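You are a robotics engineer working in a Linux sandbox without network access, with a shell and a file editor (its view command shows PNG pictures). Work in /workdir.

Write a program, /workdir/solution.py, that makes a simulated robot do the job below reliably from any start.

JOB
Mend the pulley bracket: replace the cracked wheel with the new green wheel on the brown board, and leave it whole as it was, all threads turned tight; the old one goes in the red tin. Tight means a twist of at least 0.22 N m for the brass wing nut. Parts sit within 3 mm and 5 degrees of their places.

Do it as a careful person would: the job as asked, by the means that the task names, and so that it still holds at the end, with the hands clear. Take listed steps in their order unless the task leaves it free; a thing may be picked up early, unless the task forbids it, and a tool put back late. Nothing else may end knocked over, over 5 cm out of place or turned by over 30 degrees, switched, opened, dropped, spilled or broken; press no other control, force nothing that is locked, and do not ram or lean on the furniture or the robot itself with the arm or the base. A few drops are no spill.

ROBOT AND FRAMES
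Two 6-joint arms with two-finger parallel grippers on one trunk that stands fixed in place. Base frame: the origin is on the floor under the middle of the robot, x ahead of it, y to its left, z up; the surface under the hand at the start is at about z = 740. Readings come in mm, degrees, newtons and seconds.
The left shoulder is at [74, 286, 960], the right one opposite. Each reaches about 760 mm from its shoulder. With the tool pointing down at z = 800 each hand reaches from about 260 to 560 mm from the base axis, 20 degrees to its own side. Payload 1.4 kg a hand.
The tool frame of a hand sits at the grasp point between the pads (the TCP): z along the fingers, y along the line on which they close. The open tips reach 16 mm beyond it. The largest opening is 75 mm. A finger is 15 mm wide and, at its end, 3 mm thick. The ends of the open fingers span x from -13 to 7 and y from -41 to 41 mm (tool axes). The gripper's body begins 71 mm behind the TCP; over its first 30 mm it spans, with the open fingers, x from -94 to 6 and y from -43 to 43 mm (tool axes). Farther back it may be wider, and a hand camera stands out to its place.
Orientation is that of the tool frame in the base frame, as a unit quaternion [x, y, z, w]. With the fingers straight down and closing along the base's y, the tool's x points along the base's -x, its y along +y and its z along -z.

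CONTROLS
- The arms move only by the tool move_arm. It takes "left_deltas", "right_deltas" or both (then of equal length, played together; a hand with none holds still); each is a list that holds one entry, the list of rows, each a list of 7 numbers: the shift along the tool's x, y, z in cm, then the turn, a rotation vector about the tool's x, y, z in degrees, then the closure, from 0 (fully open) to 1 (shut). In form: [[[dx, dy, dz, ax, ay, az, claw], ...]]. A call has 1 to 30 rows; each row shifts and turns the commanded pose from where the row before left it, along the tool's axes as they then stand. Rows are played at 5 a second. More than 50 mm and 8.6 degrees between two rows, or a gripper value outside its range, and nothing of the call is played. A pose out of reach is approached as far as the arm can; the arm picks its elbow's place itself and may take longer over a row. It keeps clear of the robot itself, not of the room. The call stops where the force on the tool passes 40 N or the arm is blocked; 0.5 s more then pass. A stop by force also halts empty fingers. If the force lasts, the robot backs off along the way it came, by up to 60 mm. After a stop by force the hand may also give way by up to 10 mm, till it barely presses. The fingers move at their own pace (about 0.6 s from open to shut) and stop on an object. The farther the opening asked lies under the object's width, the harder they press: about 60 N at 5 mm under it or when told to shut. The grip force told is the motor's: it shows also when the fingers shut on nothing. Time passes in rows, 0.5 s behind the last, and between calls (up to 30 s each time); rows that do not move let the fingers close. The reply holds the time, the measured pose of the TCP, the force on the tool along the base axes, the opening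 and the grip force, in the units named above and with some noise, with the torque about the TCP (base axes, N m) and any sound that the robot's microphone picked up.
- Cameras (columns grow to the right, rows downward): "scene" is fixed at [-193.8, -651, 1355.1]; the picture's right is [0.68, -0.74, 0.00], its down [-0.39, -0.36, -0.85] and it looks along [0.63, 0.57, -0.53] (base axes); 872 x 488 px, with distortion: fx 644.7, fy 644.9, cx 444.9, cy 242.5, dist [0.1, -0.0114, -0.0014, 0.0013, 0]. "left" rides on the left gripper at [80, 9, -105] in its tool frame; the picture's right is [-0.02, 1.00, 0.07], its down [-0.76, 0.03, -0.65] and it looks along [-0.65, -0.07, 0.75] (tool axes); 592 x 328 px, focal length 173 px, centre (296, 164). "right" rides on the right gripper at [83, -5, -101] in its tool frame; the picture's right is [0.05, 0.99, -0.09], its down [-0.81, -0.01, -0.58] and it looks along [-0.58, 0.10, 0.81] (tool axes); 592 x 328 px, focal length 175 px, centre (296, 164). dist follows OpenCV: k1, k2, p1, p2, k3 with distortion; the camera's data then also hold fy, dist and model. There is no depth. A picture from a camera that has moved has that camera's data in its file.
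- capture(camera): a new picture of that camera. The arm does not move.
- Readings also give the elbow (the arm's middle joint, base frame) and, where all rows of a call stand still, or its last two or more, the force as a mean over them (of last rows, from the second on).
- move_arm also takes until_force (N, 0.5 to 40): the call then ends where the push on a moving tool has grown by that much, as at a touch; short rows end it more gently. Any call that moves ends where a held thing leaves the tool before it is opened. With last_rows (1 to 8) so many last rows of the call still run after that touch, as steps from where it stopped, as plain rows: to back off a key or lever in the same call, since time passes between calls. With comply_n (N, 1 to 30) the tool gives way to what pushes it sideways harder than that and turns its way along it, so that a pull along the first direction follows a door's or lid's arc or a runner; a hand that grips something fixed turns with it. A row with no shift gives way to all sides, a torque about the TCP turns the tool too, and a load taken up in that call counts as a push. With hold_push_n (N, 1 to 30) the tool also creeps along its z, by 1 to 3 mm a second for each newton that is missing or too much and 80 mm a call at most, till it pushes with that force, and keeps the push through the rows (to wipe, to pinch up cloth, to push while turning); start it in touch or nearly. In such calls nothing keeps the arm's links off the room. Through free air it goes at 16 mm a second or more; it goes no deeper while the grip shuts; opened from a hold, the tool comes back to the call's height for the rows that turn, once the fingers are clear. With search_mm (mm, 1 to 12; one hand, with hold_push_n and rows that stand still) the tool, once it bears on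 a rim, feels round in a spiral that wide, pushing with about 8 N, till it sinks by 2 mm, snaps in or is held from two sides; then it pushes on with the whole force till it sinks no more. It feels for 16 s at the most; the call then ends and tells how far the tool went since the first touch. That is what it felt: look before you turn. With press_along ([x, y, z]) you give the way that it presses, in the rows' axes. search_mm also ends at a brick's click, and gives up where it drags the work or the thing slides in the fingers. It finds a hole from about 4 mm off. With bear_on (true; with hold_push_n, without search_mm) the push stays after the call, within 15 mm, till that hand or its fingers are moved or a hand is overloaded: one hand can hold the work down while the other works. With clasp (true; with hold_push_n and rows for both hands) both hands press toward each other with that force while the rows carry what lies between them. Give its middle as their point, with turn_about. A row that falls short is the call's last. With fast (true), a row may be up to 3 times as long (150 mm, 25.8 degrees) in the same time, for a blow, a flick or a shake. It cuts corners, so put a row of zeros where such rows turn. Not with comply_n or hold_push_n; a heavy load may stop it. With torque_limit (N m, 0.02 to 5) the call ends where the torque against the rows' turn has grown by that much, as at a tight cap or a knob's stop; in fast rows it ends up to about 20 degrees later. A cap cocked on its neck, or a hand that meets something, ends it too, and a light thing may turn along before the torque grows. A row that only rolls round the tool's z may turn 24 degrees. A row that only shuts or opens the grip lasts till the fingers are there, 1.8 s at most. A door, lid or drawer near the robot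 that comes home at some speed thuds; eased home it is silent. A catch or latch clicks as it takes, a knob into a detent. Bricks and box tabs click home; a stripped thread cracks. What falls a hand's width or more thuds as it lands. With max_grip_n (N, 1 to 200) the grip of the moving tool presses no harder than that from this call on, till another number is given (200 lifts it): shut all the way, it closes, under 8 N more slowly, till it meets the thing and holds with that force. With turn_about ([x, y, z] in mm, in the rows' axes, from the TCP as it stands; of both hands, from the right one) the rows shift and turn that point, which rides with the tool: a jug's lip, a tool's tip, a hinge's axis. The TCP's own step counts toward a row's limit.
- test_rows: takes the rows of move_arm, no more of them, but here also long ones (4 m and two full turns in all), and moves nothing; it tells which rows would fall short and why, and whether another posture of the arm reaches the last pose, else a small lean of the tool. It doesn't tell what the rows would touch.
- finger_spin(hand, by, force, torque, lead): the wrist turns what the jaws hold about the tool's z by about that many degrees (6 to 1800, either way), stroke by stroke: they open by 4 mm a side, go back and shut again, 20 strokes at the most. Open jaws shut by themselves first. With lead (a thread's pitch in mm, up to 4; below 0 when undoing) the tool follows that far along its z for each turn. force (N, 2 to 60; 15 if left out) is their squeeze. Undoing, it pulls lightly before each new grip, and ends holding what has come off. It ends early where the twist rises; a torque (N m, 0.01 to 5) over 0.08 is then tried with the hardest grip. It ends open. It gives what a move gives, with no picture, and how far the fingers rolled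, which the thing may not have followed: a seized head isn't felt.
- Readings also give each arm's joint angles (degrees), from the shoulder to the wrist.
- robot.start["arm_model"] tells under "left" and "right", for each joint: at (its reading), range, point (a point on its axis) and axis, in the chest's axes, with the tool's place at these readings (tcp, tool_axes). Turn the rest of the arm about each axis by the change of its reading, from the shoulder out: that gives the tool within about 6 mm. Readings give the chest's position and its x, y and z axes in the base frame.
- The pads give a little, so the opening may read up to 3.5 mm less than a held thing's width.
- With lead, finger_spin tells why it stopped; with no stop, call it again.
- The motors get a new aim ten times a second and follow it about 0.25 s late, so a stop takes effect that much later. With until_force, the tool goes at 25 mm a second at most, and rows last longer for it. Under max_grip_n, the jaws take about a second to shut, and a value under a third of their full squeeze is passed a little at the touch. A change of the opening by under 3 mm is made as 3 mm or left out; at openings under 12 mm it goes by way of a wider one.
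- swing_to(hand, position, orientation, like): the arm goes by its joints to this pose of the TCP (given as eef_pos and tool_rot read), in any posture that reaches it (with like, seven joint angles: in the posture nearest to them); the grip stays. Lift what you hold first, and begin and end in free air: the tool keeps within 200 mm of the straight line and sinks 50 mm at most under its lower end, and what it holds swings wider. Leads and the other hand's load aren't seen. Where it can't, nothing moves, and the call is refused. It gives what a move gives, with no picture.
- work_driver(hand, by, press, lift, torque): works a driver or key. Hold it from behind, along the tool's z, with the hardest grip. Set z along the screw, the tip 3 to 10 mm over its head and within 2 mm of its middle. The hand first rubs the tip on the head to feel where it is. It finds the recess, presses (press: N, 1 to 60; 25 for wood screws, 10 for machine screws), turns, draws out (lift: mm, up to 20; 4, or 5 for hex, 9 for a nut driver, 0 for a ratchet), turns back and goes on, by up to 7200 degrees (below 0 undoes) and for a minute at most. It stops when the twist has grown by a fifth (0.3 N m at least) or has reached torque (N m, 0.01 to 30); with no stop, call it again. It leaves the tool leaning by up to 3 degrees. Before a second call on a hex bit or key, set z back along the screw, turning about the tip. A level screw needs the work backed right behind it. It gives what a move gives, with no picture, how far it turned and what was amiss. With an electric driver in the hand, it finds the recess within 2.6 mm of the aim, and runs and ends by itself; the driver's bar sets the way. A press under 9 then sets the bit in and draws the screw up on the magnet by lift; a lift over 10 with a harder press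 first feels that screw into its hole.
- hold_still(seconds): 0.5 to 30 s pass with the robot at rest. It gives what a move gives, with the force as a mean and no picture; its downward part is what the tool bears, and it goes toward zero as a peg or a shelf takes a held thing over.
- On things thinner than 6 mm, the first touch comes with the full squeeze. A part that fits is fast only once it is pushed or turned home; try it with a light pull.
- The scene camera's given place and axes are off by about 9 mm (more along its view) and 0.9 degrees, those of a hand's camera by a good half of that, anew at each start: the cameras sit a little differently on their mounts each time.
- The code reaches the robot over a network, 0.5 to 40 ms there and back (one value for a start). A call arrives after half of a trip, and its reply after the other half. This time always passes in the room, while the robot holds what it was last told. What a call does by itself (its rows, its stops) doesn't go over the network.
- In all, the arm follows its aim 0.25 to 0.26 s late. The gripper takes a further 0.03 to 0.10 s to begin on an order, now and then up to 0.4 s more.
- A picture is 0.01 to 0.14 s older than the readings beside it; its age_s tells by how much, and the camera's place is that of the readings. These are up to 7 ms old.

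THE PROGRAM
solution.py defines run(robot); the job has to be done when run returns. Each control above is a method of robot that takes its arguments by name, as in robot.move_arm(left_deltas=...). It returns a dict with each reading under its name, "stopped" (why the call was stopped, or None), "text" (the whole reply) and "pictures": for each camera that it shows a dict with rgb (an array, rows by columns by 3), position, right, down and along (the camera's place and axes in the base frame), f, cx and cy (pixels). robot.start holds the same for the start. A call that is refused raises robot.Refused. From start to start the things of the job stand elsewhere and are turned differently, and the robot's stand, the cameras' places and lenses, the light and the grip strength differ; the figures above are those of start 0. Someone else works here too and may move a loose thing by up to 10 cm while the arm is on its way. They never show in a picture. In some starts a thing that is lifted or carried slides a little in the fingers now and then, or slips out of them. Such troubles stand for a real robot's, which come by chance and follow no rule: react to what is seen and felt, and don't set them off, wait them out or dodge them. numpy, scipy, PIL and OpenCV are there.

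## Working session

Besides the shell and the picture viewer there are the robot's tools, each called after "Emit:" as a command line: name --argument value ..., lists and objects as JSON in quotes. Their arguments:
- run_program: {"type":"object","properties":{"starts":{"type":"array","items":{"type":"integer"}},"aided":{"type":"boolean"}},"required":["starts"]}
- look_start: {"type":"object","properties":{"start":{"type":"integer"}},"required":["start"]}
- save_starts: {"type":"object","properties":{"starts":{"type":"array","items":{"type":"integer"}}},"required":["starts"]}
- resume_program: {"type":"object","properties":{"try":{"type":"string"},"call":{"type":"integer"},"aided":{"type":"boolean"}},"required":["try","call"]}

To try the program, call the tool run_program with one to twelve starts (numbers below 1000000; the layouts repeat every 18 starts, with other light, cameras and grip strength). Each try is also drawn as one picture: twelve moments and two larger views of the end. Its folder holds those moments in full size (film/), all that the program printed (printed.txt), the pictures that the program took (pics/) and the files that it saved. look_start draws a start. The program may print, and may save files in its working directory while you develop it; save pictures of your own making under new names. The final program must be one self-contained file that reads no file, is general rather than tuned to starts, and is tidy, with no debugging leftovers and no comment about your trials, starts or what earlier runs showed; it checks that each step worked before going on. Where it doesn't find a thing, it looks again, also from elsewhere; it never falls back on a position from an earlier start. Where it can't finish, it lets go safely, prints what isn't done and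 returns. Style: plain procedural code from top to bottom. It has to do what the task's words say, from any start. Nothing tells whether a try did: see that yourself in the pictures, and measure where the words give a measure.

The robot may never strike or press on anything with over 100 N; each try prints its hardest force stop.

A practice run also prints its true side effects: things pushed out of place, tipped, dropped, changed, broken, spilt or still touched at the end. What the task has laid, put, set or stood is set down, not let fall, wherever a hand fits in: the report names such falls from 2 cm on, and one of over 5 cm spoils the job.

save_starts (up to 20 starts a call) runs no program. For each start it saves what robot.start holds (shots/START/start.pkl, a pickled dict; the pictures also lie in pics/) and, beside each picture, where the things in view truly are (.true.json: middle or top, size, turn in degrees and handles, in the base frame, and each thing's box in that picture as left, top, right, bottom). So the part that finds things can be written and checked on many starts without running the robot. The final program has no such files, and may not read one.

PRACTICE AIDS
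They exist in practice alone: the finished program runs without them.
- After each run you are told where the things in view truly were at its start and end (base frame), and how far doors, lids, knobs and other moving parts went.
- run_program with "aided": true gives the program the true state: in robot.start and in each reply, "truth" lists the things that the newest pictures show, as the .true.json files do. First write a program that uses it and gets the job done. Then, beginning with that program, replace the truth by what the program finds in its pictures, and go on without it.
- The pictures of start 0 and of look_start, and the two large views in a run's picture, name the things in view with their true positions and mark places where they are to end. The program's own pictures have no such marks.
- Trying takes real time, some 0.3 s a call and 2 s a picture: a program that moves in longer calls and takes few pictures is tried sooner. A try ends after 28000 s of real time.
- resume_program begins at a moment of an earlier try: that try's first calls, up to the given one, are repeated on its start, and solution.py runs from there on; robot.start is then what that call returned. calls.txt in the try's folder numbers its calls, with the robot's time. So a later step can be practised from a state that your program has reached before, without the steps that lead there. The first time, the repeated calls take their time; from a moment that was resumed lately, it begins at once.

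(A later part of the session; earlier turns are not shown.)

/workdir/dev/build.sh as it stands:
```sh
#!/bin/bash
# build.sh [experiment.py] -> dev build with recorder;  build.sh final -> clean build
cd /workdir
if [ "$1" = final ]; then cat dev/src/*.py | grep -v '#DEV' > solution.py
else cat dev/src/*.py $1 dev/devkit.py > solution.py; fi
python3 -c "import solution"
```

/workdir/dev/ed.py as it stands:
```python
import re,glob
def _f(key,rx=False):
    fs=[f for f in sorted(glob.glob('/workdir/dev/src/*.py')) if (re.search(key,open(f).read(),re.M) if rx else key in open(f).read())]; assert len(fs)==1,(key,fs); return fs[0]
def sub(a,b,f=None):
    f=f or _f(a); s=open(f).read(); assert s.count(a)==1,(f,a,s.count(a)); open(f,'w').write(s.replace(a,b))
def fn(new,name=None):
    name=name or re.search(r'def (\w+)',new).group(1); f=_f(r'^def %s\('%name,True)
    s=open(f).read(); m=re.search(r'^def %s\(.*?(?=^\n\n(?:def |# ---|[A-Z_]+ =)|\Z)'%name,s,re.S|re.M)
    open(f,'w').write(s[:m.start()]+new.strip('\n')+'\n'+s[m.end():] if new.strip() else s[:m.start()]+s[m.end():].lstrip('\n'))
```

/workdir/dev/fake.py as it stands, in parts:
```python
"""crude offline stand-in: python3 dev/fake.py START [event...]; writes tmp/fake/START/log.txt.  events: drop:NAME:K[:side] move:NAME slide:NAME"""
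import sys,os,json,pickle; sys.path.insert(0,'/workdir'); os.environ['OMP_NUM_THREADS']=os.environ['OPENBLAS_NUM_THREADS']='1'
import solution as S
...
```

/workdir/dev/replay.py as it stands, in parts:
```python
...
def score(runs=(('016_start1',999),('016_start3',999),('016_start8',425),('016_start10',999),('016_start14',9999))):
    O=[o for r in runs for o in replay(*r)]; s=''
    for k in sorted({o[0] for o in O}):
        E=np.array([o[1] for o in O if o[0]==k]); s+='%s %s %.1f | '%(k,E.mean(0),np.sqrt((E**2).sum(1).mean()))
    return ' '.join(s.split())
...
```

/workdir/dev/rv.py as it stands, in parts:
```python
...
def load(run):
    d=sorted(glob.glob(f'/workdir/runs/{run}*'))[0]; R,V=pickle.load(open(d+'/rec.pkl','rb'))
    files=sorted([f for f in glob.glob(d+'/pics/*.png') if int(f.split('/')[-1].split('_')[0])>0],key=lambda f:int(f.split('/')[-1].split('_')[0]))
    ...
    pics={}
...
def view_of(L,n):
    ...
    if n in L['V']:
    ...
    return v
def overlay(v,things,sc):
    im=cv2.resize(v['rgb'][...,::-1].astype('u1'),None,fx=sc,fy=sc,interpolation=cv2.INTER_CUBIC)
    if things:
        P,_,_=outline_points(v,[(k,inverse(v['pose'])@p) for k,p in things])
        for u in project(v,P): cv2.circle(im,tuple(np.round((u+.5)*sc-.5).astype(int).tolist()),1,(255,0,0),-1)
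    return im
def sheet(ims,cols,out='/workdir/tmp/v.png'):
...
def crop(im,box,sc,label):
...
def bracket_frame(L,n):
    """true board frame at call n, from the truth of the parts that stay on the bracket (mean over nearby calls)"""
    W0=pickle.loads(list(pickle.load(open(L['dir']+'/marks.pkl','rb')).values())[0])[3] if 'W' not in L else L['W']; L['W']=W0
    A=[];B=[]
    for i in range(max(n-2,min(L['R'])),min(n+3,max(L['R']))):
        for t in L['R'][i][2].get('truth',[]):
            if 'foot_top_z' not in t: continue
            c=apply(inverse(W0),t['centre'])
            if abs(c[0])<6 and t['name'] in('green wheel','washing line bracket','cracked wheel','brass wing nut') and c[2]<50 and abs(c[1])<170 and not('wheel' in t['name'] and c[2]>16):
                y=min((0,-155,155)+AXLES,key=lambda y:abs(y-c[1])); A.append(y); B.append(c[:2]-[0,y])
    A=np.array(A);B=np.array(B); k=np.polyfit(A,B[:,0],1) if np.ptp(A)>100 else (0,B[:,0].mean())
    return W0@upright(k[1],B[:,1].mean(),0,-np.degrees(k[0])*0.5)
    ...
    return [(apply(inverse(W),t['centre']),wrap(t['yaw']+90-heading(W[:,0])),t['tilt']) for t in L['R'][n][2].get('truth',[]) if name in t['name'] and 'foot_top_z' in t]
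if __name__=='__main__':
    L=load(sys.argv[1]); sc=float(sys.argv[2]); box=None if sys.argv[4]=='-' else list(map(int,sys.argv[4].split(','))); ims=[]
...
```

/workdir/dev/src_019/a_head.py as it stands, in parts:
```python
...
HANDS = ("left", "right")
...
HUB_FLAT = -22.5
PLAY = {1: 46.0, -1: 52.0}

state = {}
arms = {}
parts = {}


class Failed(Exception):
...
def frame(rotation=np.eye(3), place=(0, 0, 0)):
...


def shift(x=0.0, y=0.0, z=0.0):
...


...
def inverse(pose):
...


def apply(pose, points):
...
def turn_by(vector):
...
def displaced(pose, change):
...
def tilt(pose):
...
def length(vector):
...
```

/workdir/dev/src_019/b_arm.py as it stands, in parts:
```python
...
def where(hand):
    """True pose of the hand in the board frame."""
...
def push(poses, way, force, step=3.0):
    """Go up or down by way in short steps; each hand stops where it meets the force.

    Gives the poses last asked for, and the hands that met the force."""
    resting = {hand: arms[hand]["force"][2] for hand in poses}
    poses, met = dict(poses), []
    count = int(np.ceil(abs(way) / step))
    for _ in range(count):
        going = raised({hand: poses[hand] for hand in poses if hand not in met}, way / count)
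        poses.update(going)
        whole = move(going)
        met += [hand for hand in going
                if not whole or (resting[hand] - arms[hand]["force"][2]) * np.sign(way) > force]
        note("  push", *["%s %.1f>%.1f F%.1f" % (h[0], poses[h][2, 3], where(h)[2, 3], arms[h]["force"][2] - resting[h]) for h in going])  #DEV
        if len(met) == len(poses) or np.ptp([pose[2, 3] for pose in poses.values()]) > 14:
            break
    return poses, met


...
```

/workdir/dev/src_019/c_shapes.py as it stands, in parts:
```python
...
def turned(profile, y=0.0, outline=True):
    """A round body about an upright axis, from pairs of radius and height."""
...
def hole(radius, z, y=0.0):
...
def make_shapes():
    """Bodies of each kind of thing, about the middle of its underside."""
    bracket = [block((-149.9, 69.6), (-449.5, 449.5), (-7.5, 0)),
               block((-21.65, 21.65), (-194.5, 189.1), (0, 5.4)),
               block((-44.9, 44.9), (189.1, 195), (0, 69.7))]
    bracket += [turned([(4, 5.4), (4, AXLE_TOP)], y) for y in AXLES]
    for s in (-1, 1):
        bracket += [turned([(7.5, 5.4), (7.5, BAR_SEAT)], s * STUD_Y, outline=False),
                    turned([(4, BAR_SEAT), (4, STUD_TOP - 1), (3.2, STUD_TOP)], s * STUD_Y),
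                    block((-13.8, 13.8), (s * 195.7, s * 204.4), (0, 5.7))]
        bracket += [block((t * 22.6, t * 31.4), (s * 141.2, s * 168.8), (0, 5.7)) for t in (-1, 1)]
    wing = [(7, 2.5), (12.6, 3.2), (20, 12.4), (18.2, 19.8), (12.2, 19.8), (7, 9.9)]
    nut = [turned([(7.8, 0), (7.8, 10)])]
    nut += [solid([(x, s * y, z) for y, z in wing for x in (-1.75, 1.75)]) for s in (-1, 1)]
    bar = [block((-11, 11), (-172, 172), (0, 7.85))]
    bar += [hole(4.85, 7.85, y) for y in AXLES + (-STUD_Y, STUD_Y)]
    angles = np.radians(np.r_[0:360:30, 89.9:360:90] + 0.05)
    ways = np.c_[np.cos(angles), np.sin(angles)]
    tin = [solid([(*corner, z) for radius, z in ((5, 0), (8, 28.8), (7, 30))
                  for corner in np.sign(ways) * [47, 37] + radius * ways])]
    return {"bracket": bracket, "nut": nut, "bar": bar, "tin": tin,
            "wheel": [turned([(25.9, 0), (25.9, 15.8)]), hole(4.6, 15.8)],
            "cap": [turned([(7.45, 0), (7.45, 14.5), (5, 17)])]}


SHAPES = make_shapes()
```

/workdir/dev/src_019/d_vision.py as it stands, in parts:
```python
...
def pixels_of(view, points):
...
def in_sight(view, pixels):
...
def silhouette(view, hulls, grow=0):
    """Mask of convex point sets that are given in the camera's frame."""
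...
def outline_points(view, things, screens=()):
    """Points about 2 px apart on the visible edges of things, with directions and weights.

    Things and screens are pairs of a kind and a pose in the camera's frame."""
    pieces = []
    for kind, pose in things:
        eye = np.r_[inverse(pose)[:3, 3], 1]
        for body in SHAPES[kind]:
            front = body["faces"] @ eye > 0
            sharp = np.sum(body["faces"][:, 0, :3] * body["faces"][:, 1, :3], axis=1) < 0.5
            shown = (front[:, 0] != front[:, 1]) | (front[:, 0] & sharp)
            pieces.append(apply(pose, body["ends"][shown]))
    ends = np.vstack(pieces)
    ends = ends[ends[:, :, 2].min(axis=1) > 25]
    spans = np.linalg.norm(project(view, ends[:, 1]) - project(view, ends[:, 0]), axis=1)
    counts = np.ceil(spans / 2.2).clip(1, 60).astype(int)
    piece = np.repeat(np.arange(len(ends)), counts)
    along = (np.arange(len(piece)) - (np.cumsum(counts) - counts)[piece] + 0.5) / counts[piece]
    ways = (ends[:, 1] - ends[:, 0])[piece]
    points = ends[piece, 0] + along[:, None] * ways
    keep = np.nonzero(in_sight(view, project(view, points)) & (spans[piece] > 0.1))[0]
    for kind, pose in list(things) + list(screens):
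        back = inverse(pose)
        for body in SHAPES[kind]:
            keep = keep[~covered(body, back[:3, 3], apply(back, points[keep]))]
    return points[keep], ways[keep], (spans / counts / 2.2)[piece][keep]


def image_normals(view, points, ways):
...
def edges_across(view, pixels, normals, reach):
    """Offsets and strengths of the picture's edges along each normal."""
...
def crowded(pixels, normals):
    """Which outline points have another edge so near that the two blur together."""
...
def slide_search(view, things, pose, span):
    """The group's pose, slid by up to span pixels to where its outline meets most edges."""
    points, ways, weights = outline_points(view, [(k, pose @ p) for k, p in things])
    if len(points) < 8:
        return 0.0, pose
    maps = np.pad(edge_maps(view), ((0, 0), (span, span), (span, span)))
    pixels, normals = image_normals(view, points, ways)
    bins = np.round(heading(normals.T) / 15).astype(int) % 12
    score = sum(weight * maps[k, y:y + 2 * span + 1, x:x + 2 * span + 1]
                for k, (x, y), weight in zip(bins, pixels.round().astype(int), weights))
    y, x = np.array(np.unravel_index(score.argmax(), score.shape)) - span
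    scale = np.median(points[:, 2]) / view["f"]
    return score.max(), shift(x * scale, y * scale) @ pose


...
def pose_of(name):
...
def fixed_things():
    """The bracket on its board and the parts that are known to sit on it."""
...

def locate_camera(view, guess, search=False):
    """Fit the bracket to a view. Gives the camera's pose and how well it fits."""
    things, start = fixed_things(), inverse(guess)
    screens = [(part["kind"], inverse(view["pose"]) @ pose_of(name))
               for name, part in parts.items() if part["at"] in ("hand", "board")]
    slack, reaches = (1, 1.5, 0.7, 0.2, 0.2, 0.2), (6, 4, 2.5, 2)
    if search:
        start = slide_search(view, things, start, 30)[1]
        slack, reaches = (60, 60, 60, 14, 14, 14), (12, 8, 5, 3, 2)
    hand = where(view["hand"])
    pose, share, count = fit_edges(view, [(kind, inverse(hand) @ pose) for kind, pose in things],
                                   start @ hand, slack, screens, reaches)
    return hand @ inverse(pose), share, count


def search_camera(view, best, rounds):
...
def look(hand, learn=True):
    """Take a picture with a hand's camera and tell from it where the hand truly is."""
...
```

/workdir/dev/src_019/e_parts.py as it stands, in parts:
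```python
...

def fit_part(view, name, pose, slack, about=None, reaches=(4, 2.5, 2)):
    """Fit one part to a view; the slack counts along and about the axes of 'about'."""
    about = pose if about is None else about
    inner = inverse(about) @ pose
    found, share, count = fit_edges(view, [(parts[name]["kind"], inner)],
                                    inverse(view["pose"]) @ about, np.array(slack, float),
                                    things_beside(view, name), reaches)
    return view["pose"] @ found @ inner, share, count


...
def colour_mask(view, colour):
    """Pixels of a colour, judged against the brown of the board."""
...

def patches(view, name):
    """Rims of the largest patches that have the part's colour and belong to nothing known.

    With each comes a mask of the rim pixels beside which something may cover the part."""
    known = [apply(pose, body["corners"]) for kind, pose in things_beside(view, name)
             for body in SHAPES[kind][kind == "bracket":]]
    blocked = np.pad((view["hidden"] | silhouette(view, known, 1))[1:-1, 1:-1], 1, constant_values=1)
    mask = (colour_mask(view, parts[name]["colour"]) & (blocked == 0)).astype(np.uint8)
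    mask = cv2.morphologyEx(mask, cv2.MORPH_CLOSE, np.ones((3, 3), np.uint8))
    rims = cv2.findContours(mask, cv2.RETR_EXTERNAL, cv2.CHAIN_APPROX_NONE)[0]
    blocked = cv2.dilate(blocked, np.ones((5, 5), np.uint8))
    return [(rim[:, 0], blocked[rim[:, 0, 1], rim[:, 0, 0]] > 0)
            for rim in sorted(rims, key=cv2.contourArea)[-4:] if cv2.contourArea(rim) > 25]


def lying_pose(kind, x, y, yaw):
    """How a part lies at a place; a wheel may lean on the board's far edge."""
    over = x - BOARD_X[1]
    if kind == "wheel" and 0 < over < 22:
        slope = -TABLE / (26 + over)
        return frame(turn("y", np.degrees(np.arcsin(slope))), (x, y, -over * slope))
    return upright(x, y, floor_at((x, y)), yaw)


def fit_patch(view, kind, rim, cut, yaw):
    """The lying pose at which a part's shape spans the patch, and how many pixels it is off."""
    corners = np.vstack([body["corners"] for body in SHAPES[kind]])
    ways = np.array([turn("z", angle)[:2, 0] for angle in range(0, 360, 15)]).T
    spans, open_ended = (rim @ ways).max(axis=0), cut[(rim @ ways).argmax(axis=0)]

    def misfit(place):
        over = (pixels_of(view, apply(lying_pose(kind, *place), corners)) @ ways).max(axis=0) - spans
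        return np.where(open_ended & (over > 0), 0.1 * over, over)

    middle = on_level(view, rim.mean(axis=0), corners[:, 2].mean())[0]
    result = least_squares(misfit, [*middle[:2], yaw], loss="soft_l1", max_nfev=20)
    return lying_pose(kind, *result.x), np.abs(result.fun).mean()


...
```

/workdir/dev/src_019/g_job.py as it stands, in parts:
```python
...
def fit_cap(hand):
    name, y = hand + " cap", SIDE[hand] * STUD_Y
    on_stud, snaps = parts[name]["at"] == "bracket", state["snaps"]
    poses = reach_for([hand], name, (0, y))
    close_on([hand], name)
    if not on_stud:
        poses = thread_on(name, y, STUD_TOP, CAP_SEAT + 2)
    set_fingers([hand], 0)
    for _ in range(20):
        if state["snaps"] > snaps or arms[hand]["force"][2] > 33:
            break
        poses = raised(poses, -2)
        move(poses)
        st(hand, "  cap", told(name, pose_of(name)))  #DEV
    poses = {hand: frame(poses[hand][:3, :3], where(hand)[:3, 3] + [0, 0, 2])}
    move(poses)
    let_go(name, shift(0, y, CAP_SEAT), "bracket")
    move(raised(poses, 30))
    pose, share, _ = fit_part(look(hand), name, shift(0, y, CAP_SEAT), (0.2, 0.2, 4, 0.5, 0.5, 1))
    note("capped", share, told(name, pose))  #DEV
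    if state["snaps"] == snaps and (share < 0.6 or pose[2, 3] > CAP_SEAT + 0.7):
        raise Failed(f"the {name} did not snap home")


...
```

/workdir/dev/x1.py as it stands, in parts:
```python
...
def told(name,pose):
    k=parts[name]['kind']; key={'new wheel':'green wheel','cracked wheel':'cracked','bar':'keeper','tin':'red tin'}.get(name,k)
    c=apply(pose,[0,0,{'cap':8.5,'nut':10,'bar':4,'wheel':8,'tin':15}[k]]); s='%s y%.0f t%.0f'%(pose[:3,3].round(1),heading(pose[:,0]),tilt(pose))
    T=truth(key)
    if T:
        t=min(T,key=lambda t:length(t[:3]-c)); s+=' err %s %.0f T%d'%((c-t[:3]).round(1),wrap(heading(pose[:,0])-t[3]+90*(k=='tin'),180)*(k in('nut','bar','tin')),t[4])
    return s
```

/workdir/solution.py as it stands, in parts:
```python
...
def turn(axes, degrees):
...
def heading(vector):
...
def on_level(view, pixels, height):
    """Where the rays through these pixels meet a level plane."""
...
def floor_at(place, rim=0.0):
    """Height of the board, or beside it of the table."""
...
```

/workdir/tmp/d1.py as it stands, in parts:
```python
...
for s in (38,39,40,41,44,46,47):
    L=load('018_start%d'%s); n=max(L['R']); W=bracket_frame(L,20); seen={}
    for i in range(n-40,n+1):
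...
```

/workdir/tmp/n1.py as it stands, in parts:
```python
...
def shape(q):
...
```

```bash
cd /workdir && cat > tmp/ed1.py <<'E'
import sys; sys.path.insert(0,'/workdir/dev')
from ed import *
sub('''"cap": [turned([(7.45, 0), (7.45, 14.5), (5, 17)])]}''','''"cap": [turned([(7.45, 0), (7.45, 14.5), (5, 17)]), hole(4.5, 0)]}''')
sub('''SHAPES = make_shapes()
''','''SHAPES = make_shapes()
CORNERS = {kind: np.vstack([body["corners"] for body in SHAPES[kind]]) for kind in SHAPES}
''')
sub('''    """Points about 2 px apart on the visible edges of things, with directions and weights.

    Things and screens are pairs of a kind and a pose in the camera's frame."""
    pieces = []
    for kind, pose in things:
''','''    """Points about 2 px apart on the visible edges of things, with directions and weights.

    Things and screens are pairs of a kind and a pose; the points are in the camera's frame."""
    things, screens = ([(kind, inverse(view["pose"]) @ pose) for kind, pose in group]
                       for group in (things, screens))
    pieces = []
    for kind, pose in things:
''')
sub('list(things) + list(screens)','things + screens')
fn('''
def probe(view, things, screens, reach):
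    """Outline points, their pixels per mm across the outline, their weights, the edges nearby."""
    points, ways, weights = outline_points(view, things, screens)
    if len(points) < 8:
        return None
    pixels, normals = image_normals(view, points, ways)
    depth = points[:, 2:]
    pulls = view["f"] / depth * np.c_[normals, -np.sum(normals * points[:, :2] / depth, axis=1)]
    return (apply(view["pose"], points), pulls @ view["pose"][:3, :3].T,
            weights * np.where(crowded(pixels, normals), 0.2, 1),
            *edges_across(view, pixels, normals, reach))


def fit_edges(views, things, pose, slack, screens, reaches):
    """Move a rigid group of things till its outline lies on the edges in the views.

    Slack tells how far the group's pose may be off along and about its own axes. Gives the new
    pose, the share of the outline that found an edge, and how many points that amounts to."""
    stiffness = 0.5 / np.r_[slack[:3], np.radians(slack[3:])] ** 2
    moved = np.zeros(6)
    for reach in reaches:
        placed = [(kind, pose @ inner) for kind, inner in things]
        probes = list(filter(None, (probe(view, placed, screens, reach) for view in views)))
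        if not probes:
            return pose, 0.0, 0.0
        points, pulls, weights, offsets, strengths = map(np.concatenate, zip(*probes))
        local, every = apply(inverse(pose), points), np.arange(len(points))
        for _ in range(5):
            gaps = offsets - np.sum((apply(pose, local) - points) * pulls, axis=1)[:, None]
            votes = strengths / (1 + (gaps / (0.6 * reach - 0.7)) ** 2) ** 2
            best = votes.argmax(axis=1)
            gap, weight = gaps[every, best], votes[every, best] * weights
            slopes = np.c_[pulls @ pose[:3, :3], np.cross(local, pulls @ pose[:3, :3])]
            step = np.linalg.solve(slopes.T @ (slopes * weight[:, None]) + np.diag(stiffness),
                                   slopes.T @ (weight * gap) - stiffness * moved)
            moved += step
            pose = pose @ frame(turn_by(np.degrees(step[3:])), step[:3])
    found = weights @ ((np.abs(gap) < 0.8) & (weight > 0))
    return pose, found / weights.sum(), found
''','fit_edges')
sub('''        return 0.0, pose
    maps''','''        return pose
    maps''')
sub('''    scale = np.median(points[:, 2]) / view["f"]
    return score.max(), shift(x * scale, y * scale) @ pose''','''    return shift(*view["pose"][:3, :2] @ [x, y] * np.median(points[:, 2]) / view["f"]) @ pose''')
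fn('''
def locate_camera(view, guess, search=False):
    """Fit the bracket to a view. Gives the camera's pose and how well it fits."""
    hand = where(view["hand"])
    things = [(kind, inverse(hand) @ pose) for kind, pose in fixed_things()]
    screens = [(part["kind"], pose_of(name)) for name, part in parts.items()
               if part["at"] in ("hand", "board")]
    start = view["pose"] @ inverse(guess) @ hand
    slack, reaches = (1, 1.5, 0.7, 0.2, 0.2, 0.2), (6, 4, 2.5, 2)
    if search:
        start = slide_search(view, things, start, 30)
        slack, reaches = (60, 60, 60, 14, 14, 14), (12, 8, 5, 3, 2)
    pose, share, count = fit_edges([view], things, start, slack, screens, reaches)
    return hand @ inverse(pose) @ view["pose"], share, count
''')
fn('''
def things_beside(name):
    """The bracket and all other known parts but the open tin."""
    return [("bracket", np.eye(4))] + [(part["kind"], pose_of(other))
                                       for other, part in parts.items()
                                       if other not in (name, "tin") and part["at"] != "lost"]
''')
fn('''
def fit_part(views, name, pose, slack, about=None, reaches=(4, 2.5, 2)):
    """Fit one part to the views; the slack counts along and about the axes of 'about'."""
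    about = pose if about is None else about
    inner = inverse(about) @ pose
    found, share, count = fit_edges(views, [(parts[name]["kind"], inner)], about,
                                    np.array(slack, float), things_beside(name), reaches)
    return found @ inner, share, count
''')
import re,glob
for f in glob.glob('/workdir/dev/src/*.py'):
    s=open(f).read(); s=s.replace('fit_part(view, ','fit_part([view], ').replace('fit_part(look(hand), ','fit_part([look(hand)], '); open(f,'w').write(s)
fn('''
def patches(view, name):
    """The largest patches that have the part's colour and belong to nothing known.

    A patch tells how far it spans in each direction, and where something may cut it short."""
    kind, back = parts[name]["kind"], inverse(view["pose"])
    hulls = [(other, apply(back @ pose, body["corners"])) for other, pose in things_beside(name)
             for body in SHAPES[other][other == "bracket":]]
    alike = [hull for other, hull in hulls if other in LOOKS_LIKE[parts[name]["colour"]]]
    unseen = np.pad(view["hidden"][1:-1, 1:-1], 1, constant_values=1)
    mask = colour_mask(view, parts[name]["colour"]) & (unseen | silhouette(view, alike, 1) == 0)
    mask = cv2.morphologyEx(mask.astype(np.uint8), cv2.MORPH_CLOSE, np.ones((3, 3), np.uint8))
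    cut = cv2.dilate(unseen | silhouette(view, [hull for _, hull in hulls], 1), np.ones((5, 5)))
    rims = cv2.findContours(mask, cv2.RETR_EXTERNAL, cv2.CHAIN_APPROX_NONE)[0]
    rims = [rim[:, 0] for rim in sorted(rims, key=cv2.contourArea) if cv2.contourArea(rim) > 25]
    return [{"view": view, "middle": rim.mean(axis=0), "spans": (rim @ COMPASS).max(axis=0),
             "cut": cut[rim[:, 1], rim[:, 0]][(rim @ COMPASS).argmax(axis=0)] > 0}
            for rim in rims[:-7:-1]]
''')
fn('','lying_pose')
fn('''
def fit_patches(seen, kind, start):
    """The pose at which a part's shape spans its patches, and by how many pixels it is off."""
    centring = shift(*-CORNERS[kind].mean(axis=0))

    def misfit(change):
        corners = apply(displaced(start, change) @ centring, CORNERS[kind])
        gaps = [[corners[:, 2].min() / 10]]
        for patch in seen:
            over = (pixels_of(patch["view"], corners) @ COMPASS).max(axis=0) - patch["spans"]
            gaps.append(np.where(patch["cut"] & (over > 0), 0.1 * over, over))
        return np.concatenate(gaps)

    result = least_squares(misfit, np.ones(6), loss="soft_l1", max_nfev=20)
    return displaced(start, result.x) @ centring, np.abs(result.fun).mean()


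def make_out(views, name, place):
    """The pose of a part that shows near a place in the views, however it lies, and its fit."""
    kind, seen = parts[name]["kind"], []
    for view in views:
        seen += sorted(patches(view, name),
                       key=lambda patch: length(patch["middle"] - pixels_of(view, place)))[:1]
    guesses = [fit_patches(seen, kind, frame(rotation, place))
               for rotation in Rotation.create_group("I").as_matrix()]
    fits = [fit_part(views, name, pose, (2, 2, 2, 8, 8, 8), shift(*place))
            for pose, off in guesses if off < 3 and (kind in ("cap", "nut") or tilt(pose) < 90)]
    state["dbg"] = guesses, fits  #DEV
    return max(fits, key=merit, default=(None, 0, 0))
''','fit_patch')
sub('''PLAY = {1: 46.0, -1: 52.0}
''','''PLAY = {1: 46.0, -1: 52.0}

# For each colour of a part, the kinds of things that may pass for it in a picture.
LOOKS_LIKE = {"green": ["wheel"], "red": [], "brass": ["nut"], "black": ["cap", "bracket", "bar"],
              "cream": ["nut"], "steel": ["bracket", "cap"]}
COMPASS = np.array([np.cos(np.arange(24) * np.pi / 12), np.sin(np.arange(24) * np.pi / 12)])
''')
E
python3 tmp/ed1.py && dev/build.sh dev/x1.py && sed -i "s/P,_,_=outline_points(v,\[(k,inverse(v\['pose'\])@p) for k,p in things\])/P,_,_=outline_points(v,things)/" dev/rv.py && cat > tmp/m1.py <<'E'
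import sys,time,os; os.environ['OMP_NUM_THREADS']=os.environ['OPENBLAS_NUM_THREADS']='1'; sys.path.insert(0,'/workdir/dev')
from rv import *
H={'cap':8.5,'nut':10,'bar':4,'wheel':8,'tin':15}
def cases(s):
    L=load('018_start%d'%s); n=max(L['R']); M=pickle.load(open(L['dir']+'/marks.pkl','rb')); k=max(M); a,p,st_,W0=pickle.loads(M[k]); parts.clear(); parts.update(p); arms.update(a)
    W=bracket_frame(L,k+5); V=[view_of(L,i) for i in sorted(L['pics']) if i>k]; T={}
    for i in range(k,n+1):
        for t in L['R'][i][2].get('truth',[]):
            kind=t['name'].split()[-1]
            if 'foot_top_z' in t and kind in H:
                c=apply(inverse(W),t['centre'])
                if kind=='wheel' and abs(c[0])<3 and abs(c[2]-14)<2: continue
                name={'cap':HANDS[int(c[1]<0)]+' cap','nut':HANDS[int(c[1]<0)]+' nut','wheel':'new wheel' if 'green' in t['name'] else 'cracked wheel'}.get(kind,kind); T[name]=(c,t['tilt'])
    for name in sorted(T,key=lambda n:('bar','tin','wheel','nut','cap').index(parts[n]['kind'])):
        c,t=T[name]; vs=[v for v in V if in_sight(v,pixels_of(v,c[None]))[0]]
        vs.sort(key=lambda v:length(v['pose'][:3,3]+[100,0,0]-c)); yield name,c,t,vs[:4]
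if __name__=='__main__':
  ims=[]
  for s in map(int,sys.argv[2:]):
    for name,c,t,vs in cases(s):
        if not vs: continue
        kind=parts[name]['kind']; parts[name]['at']='lost'; t0=time.time(); pose,sh,cnt=make_out(vs,name,c+[3,-3,2]); G,F=state['dbg']
        if pose is not None: parts[name].update(at='board',pose=pose)
        if sys.argv[1] not in('all',kind): continue
        o='%d %-13s T%-3d off%.1f '%(s,name,t,min(g[1] for g in G))
        if pose is not None:
            alt=[f[1] for f in F if f[0][:3,2]@pose[:3,2]<0.8]
            o+='t%-3d e%s %.2f %d alt %.2f'%(tilt(pose),(apply(pose,[0,0,H[kind]])-c).round(1),sh,cnt,max(alt,default=0))
        print(o,'%.0fs'%(time.time()-t0))
        for v in vs[:3]:
            u=pixels_of(v,c); r={'cap':20,'nut':30,'wheel':40,'tin':80,'bar':170}[kind]; sc=80/r
            im=overlay(v,[(kind,pose)] if pose is not None else None,sc); m=cv2.resize(colour_mask(v,parts[name]['colour']).astype('u1'),im.shape[1::-1],interpolation=0)
            cv2.drawContours(im,cv2.findContours(m,1,1)[0],-1,(0,0,255),1)
            ims.append(crop(cv2.getRectSubPix(im,(160,160),tuple(u*sc)),None,1,'%d T%d'%(s,t)))
  sheet(ims,9)
E
(python3 tmp/m1.py all 38 39 40 41 > tmp/o1 & python3 tmp/m1.py all 44 46 47 > tmp/o2; wait); cat tmp/o1 tmp/o2 | sort -k2,3 -s
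```

```text
40 bar           T0   off2.2 t23  e[0.1 2.3 2.8] 0.63 968 alt 0.25 3s
44 bar           T0   off13.6  1s
38 bar           T1   off11.4  1s
41 bar           T1   off0.7 t1   e[ 0.4 -0.1 -0.8] 0.85 1323 alt 0.29 3s
39 bar           T16  off13.3  1s
46 bar           T16  off1.8 t19  e[ 0.5  0.  -0.1] 0.95 1206 alt 0.00 3s
47 bar           T90  off6.7  1s
38 cracked wheel T0   off10.5  1s
40 cracked wheel T164 off13.1  1s
38 left cap      T0   off0.9 t22  e[ 0.  -0.8 -0.1] 0.82 50 alt 0.75 2s
39 left cap      T0   off0.7 t10  e[ 1.  -0.  -0.5] 0.97 51 alt 0.77 2s
40 left cap      T90  off3.1  1s
41 left cap      T0   off21.7  1s
44 left cap      T86  off2.2 t89  e[-0.8  0.2 -0.1] 0.85 79 alt 0.82 2s
46 left cap      T88  off0.8 t89  e[-0.6  0.3 -1.1] 0.97 105 alt 0.83 3s
47 left cap      T0   off0.8 t6   e[-0.  -0.1 -0.8] 1.00 68 alt 0.78 2s
38 left nut      T87  off0.6 t87  e[ 0.1  0.2 -0.4] 0.86 107 alt 0.62 2s
39 left nut      T121 off0.4 t123 e[ 0.   0.1 -0.5] 0.87 158 alt 0.69 3s
40 left nut      T0   off0.6 t0   e[-0.8 -0.4 -0.4] 0.86 107 alt 0.58 3s
41 left nut      T77  off42.5  1s
44 left nut      T180 off0.5 t178 e[-0.3  0.4 -0.2] 0.91 135 alt 0.60 2s
46 left nut      T121 off1.8 t67  e[ 1.1  1.6 -4.5] 0.46 54 alt 0.49 3s
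47 left nut      T29  off26.2  1s
38 new wheel     T71  off0.2 t71  e[ 0.  -0.3  0.2] 0.94 255 alt 0.56 2s
39 new wheel     T27  off0.9 t26  e[-0.2  0.2  0.5] 0.98 288 alt 0.00 2s
40 new wheel     T14  off0.4 t13  e[ 0.1 -1.1 -0.1] 0.91 335 alt 0.45 2s
41 new wheel     T43  off0.5 t42  e[ 0.   0.3 -0.1] 0.94 342 alt 0.54 2s
46 new wheel     T0   off0.7 t0   e[ 0.7 -0.1 -0.4] 0.98 201 alt 0.41 2s
47 new wheel     T0   off0.8 t0   e[-0.3  0.3  0.4] 0.99 337 alt 0.47 2s
38 right cap     T0   off0.4 t14  e[-1.3  0.9  1.3] 0.81 58 alt 0.74 2s
39 right cap     T0   off1.5 t8   e[ 0.3  0.4 -1.1] 0.90 58 alt 0.72 2s
40 right cap     T0   off0.7 t2   e[-0.5 -0.7 -0.1] 0.85 57 alt 0.75 3s
41 right cap     T90  off0.6 t74  e[ 0.  -0.1 -1. ] 0.92 104 alt 0.75 3s
44 right cap     T180 off0.7 t1   e[-0.6 -0.3  3.5] 1.00 96 alt 0.94 2s
46 right cap     T0   off0.7 t4   e[ 0.3 -0.3 -1.3] 1.00 66 alt 0.77 3s
47 right cap     T0   off0.9 t16  e[ 1.3 -0.9 -1.2] 0.86 51 alt 0.74 2s
38 right nut     T121 off0.6 t122 e[-0.4 -0.3  0.4] 0.97 137 alt 0.64 3s
39 right nut     T0   off0.3 t110 e[-4.8 -5.5  1.9] 0.64 35 alt 0.64 2s
40 right nut     T0   off0.3 t0   e[-0.1 -0.3 -0.6] 0.88 137 alt 0.43 3s
41 right nut     T165 off2.5 t165 e[-0.3 -0.2 -0. ] 0.94 188 alt 0.00 2s
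44 right nut     T90  off0.7 t94  e[0.  0.1 0.6] 0.92 168 alt 0.67 3s
46 right nut     T0   off2.1 t22  e[-0.9 -1.1 -1.1] 0.52 74 alt 0.47 2s
47 right nut     T0   off1.6 t22  e[ 0.9 -0.5  1. ] 0.71 78 alt 0.60 2s
38 tin           T0   off1.4 t1   e[-1.6 -1.  -2.4] 0.90 321 alt 0.00 1s
39 tin           T0   off1.2 t1   e[ 3.   1.9 -4.3] 0.92 382 alt 0.00 1s
40 tin           T0   off1.3 t2   e[ 0.2 -0.1 -1. ] 0.71 354 alt 0.00 1s
41 tin           T0   off1.2 t3   e[ 3.6  2.  -3.1] 0.80 298 alt 0.00 2s
44 tin           T0   off1.0 t0   e[ 1.6  0.9 -3.6] 0.88 365 alt 0.00 1s
46 tin           T0   off1.2 t1   e[ 0.4  2.  -2.8] 0.80 313 alt 0.56 1s
47 tin           T0   off1.1 t0   e[ 0.5 -0.  -1.7] 0.85 307 alt 0.00 1s
```

```bash
cd /workdir && python3 - <<'E'
s=open('tmp/m1.py').read()
s=s.replace("if sys.argv[1] not in('all',kind): continue","if sys.argv[1] not in('all',kind) and '%d%s'%(s,name.replace(' ','')) not in sys.argv[1]: continue")
open('tmp/m1.py','w').write(s)
E
python3 tmp/m1.py 40leftcap,41leftcap,44rightcap,41leftnut,46leftnut,47leftnut,39rightnut,46rightnut,47rightnut,38crackedwheel,40crackedwheel,38bar,40bar,39tin,38leftcap 38 39 40 41 44 46 47 | cut -c1-24
```

```text
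38 bar           T1   of
38 cracked wheel T0   of
38 left cap      T0   of
39 tin           T0   of
39 right nut     T0   of
40 bar           T0   of
40 cracked wheel T164 of
40 left cap      T90  of
41 left nut      T77  of
41 left cap      T0   of
44 right cap     T180 of
46 left nut      T121 of
46 right nut     T0   of
47 left nut      T29  of
47 right nut     T0   of
```

View /workdir/tmp/v.png

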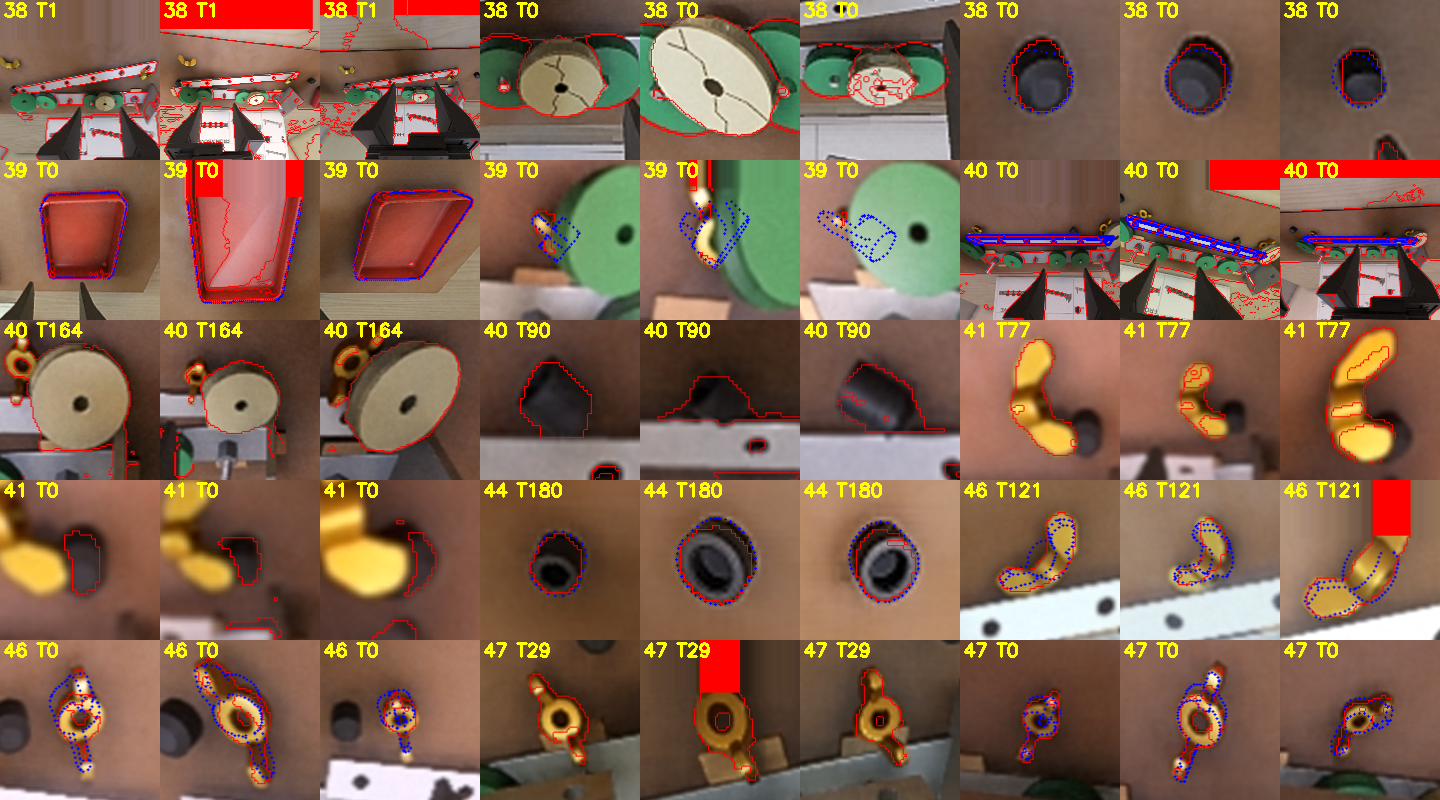

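```bash
cd /workdir && python3 - <<'E'
import sys; sys.path.insert(0,'/workdir')
from solution import *
h=ConvexHull(CORNERS['nut']); E=np.unique(h.equations.round(4),axis=0)
for cz in (6.5,7.5,8.5):
    com=np.array([0,0,cz]); o=[]
    for e in E:
        foot=com-e[:3]*(e[:3]@com+e[3])
        if (E[:,:3]@foot+E[:,3]).max()<0.01 and e[0]>=0 and e[1]>=0: o.append((int(np.degrees(np.arccos(-e[2]))),int(heading(e)),round(float(-(e[:3]@com+e[3])),1)))
    print(cz,o)
E
cat > tmp/ed2.py <<'E'
import sys; sys.path.insert(0,'/workdir/dev')
from ed import *
fn('''
def fit_patches(seen, kind, start, freedom):
    """The pose at which a part's shape spans its patches, and by how many pixels it is off."""
    middle = shift(*CORNERS[kind].mean(axis=0))

    def pose_at(change):
        return displaced(start @ middle, change @ np.eye(6)[freedom]) @ inverse(middle)

    def misfit(change):
        corners = apply(pose_at(change), CORNERS[kind])
        over = np.array([(pixels_of(patch["view"], corners) @ COMPASS).max(axis=0) - patch["spans"]
                         for patch in seen])
        return np.where([patch["cut"] for patch in seen] & (over > 0), 0.1 * over, over).ravel()

    result = least_squares(misfit, np.ones(len(freedom)), loss="soft_l1", max_nfev=15)
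    return pose_at(result.x), np.abs(result.fun).mean()


def flat_guesses(seen, kind, place):
    """Poses that suit the patches, for each way in which a part can lie on the flat."""
    guesses = []
    for tipped, rolled in WAYS_TO_LIE.get(kind, [(0, 0)]):
        for yaw in range(0, 360, 40):
            pose = frame(turn("ZYZ", [yaw, tipped, rolled]), place)
            pose = shift(z=floor_at(place) - lowest(kind, pose)) @ pose
            guesses.append(fit_patches(seen, kind, pose, [0, 1, 5]))
    return guesses
''')
fn('''
def make_out(views, name, place):
    """The pose of a part that shows near a place in the views, however it lies, and its fit."""
    kind = parts[name]["kind"]
    seen = [[patch for patch in patches(view, name)
             if length(patch["place"] - place) < CORNERS[kind].max() + 10][:1] for view in views]
    seen = sum(seen, [])
    if not seen: return None, 0, 0  #DEV
    fits = [fit_part(views, name, pose, (2, 2, 0.05, 0.1, 0.1, 8), shift(*place))
            for pose, _ in flat_guesses(seen, kind, place)]
    state["dbg"] = len(fits), fits  #DEV
    for rotation in Rotation.create_group("I").as_matrix():
        pose, _ = fit_patches(seen, kind, frame(rotation, place), range(6))
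        if kind in WAYS_TO_LIE or tilt(pose) < 90:
            pose, share, count = fit_part(views, name, pose, (2, 2, 2, 8, 8, 8), shift(*place))
            fits.append((pose, share - LEANING_DOUBT[kind], count))
    return max(fits, key=merit)
''')
sub('''    return [{"view": view, "middle": rim.mean(axis=0), "spans": (rim @ COMPASS).max(axis=0),
''','''    return [{"view": view, "spans": (rim @ COMPASS).max(axis=0),
             "place": on_level(view, rim.mean(axis=0), CORNERS[kind][:, 2].mean())[0],
''')
sub('cv2.MORPH_CLOSE, np.ones((3, 3), np.uint8))','cv2.MORPH_CLOSE, np.ones((5, 5)))')
sub('"cream": ["nut"]','"cream": ["nut", "wheel"]')
sub('''COMPASS =''','''# How small parts can lie on the flat: tipped by one angle, rolled about their axis by the other.
WAYS_TO_LIE = {"cap": [(0, 0), (90, 0), (180, 0)],
               "nut": [(0, 0), (90, -18), (90, 18), (122, 0), (180, 0)]}
LEANING_DOUBT = {"cap": 0.2, "nut": 0.1, "wheel": 0.08, "bar": 0.1, "tin": 0.3}
COMPASS =''')
sub('''def things_beside(''','''def lowest(kind, pose):
    return apply(pose, CORNERS[kind])[:, 2].min()


def things_beside(''')
s=open('/workdir/tmp/m1.py').read()
s=s.replace("G,F=state['dbg']","G,F=state.get('dbg',(0,0))").replace("""o='%d %-13s T%-3d off%.1f '%(s,name,t,min(g[1] for g in G))""","o='%d %-13s T%-3d '%(s,name,t)")
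s=s.replace("sh,cnt,max(alt,default=0))","sh,cnt,max(alt,default=0))+' flat %.2f free %.2f'%(max(f[1] for f in F[:G]),max([f[1] for f in F[G:]]+[0]))")
open('/workdir/tmp/m1.py','w').write(s)
E
python3 tmp/ed2.py && dev/build.sh dev/x1.py && (python3 tmp/m1.py all 38 39 40 41 > tmp/o1 & python3 tmp/m1.py all 44 46 47 > tmp/o2; wait); cat tmp/o1 tmp/o2 | sort -k2,3 -s | tr -s ' '
```

```text
6.5 [(0, 0, 6.5), (180, -180, 13.3), (52, 45, 10.1), (121, 0, 8.5), (90, 17, 7.8), (90, 8, 7.7)]
7.5 [(0, 0, 7.5), (180, -180, 12.3), (121, 0, 8.0), (90, 17, 7.8), (90, 8, 7.7)]
8.5 [(0, 0, 8.5), (180, -180, 11.3), (103, 90, 20.4), (121, 0, 7.4), (90, 17, 7.8), (90, 8, 7.7)]
40 bar T0 t0 e[-64.6 16.6 -0. ] 0.07 108 alt 0.04 flat 0.07 free 0.04 4s
44 bar T0 t0 e[ -4.9 -10.5 -23. ] 0.45 234 alt 0.32 flat 0.45 free 0.32 4s
38 bar T1 t20 e[-57.7 -28.6 -49.8] 0.42 166 alt 0.18 flat 0.19 free 0.42 3s
41 bar T1 t0 e[ 2.2 -0.2 -4. ] 0.81 1191 alt 0.48 flat 0.81 free 0.75 4s
39 bar T16 t0 e[-22.1 7.3 -23. ] 0.16 248 alt 0.13 flat 0.16 free 0.13 4s
46 bar T16 t19 e[ 0.5 0. -0.1] 0.84 1195 alt 0.50 flat 0.34 free 0.84 4s
47 bar T90 t0 e[ 42.6 122. -29. ] 0.27 113 alt 0.54 flat 0.27 free 0.54 2s
38 cracked wheel T0 t23 e[ 1.5 -1.2 -6.2] 0.52 184 alt 0.36 flat 0.35 free 0.52 2s
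40 cracked wheel T164 t0 e[ 3.3 0.6 -7. ] 0.40 146 alt 0.23 flat 0.40 free 0.34 2s
38 left cap T0 t0 e[-1.3 -0.2 0.5] 1.00 90 alt 0.83 flat 1.00 free 0.64 3s
39 left cap T0 t0 e[ 0.2 -0.3 0.5] 1.00 86 alt 0.74 flat 1.00 free 0.77 3s
40 left cap T90 t90 e[-0.1 -0.5 0.4] 0.74 61 alt 0.50 flat 0.74 free 0.42 3s
41 left cap T0 t0 e[ 0.6 0. -0.5] 0.89 68 alt 0.68 flat 0.89 free 0.60 3s
44 left cap T86 t90 e[-2.9 -0.2 0.4] 0.82 84 alt 0.84 flat 0.84 free 0.62 3s
46 left cap T88 t89 e[-0.7 0.1 -0.6] 0.96 102 alt 0.80 flat 0.96 free 0.77 3s
47 left cap T0 t0 e[-0.2 -0.2 -0.5] 1.00 102 alt 0.65 flat 1.00 free 0.80 3s
38 left nut T87 t89 e[ 0. 0.1 -0.2] 0.86 106 alt 0.56 flat 0.86 free 0.76 4s
39 left nut T121 t122 e[-0.1 -0. -0.3] 0.87 155 alt 0.59 flat 0.87 free 0.77 4s
40 left nut T0 t0 e[-0.9 -0.4 -0. ] 0.87 121 alt 0.47 flat 0.87 free 0.47 4s
41 left nut T77 t75 e[ 0.7 -0. -0.1] 0.80 185 alt 0.35 flat 0.62 free 0.80 4s
44 left nut T180 t179 e[-0.2 0.4 -0.2] 0.92 137 alt 0.49 flat 0.92 free 0.82 4s
46 left nut T121 t121 e[ 0.8 0.8 -0.3] 0.86 139 alt 0.44 flat 0.86 free 0.77 4s
47 left nut T29 t30 e[-0.1 -0.1 -1. ] 0.77 105 alt 0.50 flat 0.57 free 0.78 4s
38 new wheel T71 t71 e[ 0.1 -0.3 0. ] 0.86 255 alt 0.49 flat 0.32 free 0.86 2s
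39 new wheel T27 t25 e[-0.2 0.2 0.4] 0.89 302 alt 0.00 flat 0.27 free 0.90 2s
40 new wheel T14 t13 e[ 0.1 -1.1 -0.1] 0.84 339 alt 0.39 flat 0.39 free 0.84 2s
41 new wheel T43 t43 e[ 0. 0.4 -0.1] 0.86 343 alt 0.44 flat 0.29 free 0.86 2s
46 new wheel T0 t0 e[ 0.4 -0. -0. ] 0.97 259 alt 0.33 flat 0.97 free 0.90 2s
47 new wheel T0 t0 e[-0.1 0.3 0. ] 0.98 340 alt 0.39 flat 0.99 free 0.91 2s
38 right cap T0 t0 e[ 0. -0.5 0.5] 0.69 54 alt 0.68 flat 0.69 free 0.61 3s
39 right cap T0 t0 e[-0.3 -0.3 0.5] 1.00 103 alt 0.60 flat 1.00 free 0.71 3s
40 right cap T0 t0 e[-0.7 -0.5 0.5] 0.91 99 alt 0.56 flat 0.91 free 0.66 3s
41 right cap T90 t90 e[-0.4 0.3 -0.6] 1.00 114 alt 0.80 flat 1.00 free 0.72 3s
44 right cap T180 t179 e[-0.3 -0.3 0.5] 0.94 112 alt 0.86 flat 0.94 free 0.80 3s
46 right cap T0 t0 e[ 0.1 -0.1 -0.5] 0.98 102 alt 0.62 flat 0.98 free 0.80 3s
47 right cap T0 t0 e[ 0.5 -0.3 -0.5] 1.00 89 alt 0.75 flat 1.00 free 0.66 3s
38 right nut T121 t122 e[-0. -0.4 -0.3] 0.96 148 alt 0.55 flat 0.96 free 0.87 4s
39 right nut T0 t122 e[ 0.2 -3.9 -3.3] 0.53 25 alt 0.50 flat 0.53 free 0.50 2s
40 right nut T0 t0 e[-0.3 -0.3 -0. ] 0.86 121 alt 0.55 flat 0.87 free 0.79 4s
41 right nut T165 t164 e[-0.3 -0.2 -0. ] 0.84 190 alt 0.51 flat 0.53 free 0.84 5s
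44 right nut T90 t89 e[-0.3 0.1 0.8] 0.90 170 alt 0.57 flat 0.90 free 0.82 4s
46 right nut T0 t0 e[-0.2 0.1 -0. ] 0.93 151 alt 0.40 flat 0.93 free 0.39 4s
47 right nut T0 t0 e[ 0.3 -0.4 -0. ] 0.88 94 alt 0.44 flat 0.88 free 0.53 4s
38 tin T0 t0 e[-0.8 -0.6 -0. ] 0.77 371 alt 0.19 flat 0.77 free 0.60 2s
39 tin T0 t0 e[ 0.8 0.4 -0. ] 0.82 467 alt 0.12 flat 0.82 free 0.62 2s
40 tin T0 t0 e[-1.1 -0.9 0. ] 0.81 428 alt 0.06 flat 0.81 free 0.51 2s
41 tin T0 t0 e[1.3 0.5 0. ] 0.67 371 alt 0.03 flat 0.67 free 0.56 2s
44 tin T0 t0 e[-0.2 -0.4 0. ] 0.77 449 alt 0.42 flat 0.77 free 0.58 2s
46 tin T0 t0 e[0.3 0.4 0. ] 0.76 428 alt 0.26 flat 0.76 free 0.51 2s
47 tin T0 t0 e[-0.4 0.4 -0. ] 0.85 386 alt 0.23 flat 0.85 free 0.55 2s
```

```bash
cd /workdir && cat > tmp/m2.py <<'E'
from m1 import *
ims=[]
for s,nm in ((38,'bar'),(39,'bar'),(38,'cracked wheel'),(40,'cracked wheel')):
    for name,c,t,vs in cases(s):
        if name!=nm: continue
        for v in vs[:2]:
            im=v['rgb'][...,::-1].astype('u1').copy(); m=colour_mask(v,parts[name]['colour']); im[m]=im[m]*.5+[0,0,127]
            for p in patches(v,name):
                sp=p['spans']; cv2.rectangle(im,(int(-sp[12]),int(-sp[18])),(int(sp[0]),int(sp[6])),(255,0,0),1)
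            cv2.circle(im,tuple(pixels_of(v,c).astype(int).tolist()),3,(0,255,255),-1); ims.append(im[:230])
sheet(ims,2)
E
cd tmp && python3 m2.py
```

```text
(no output)
```

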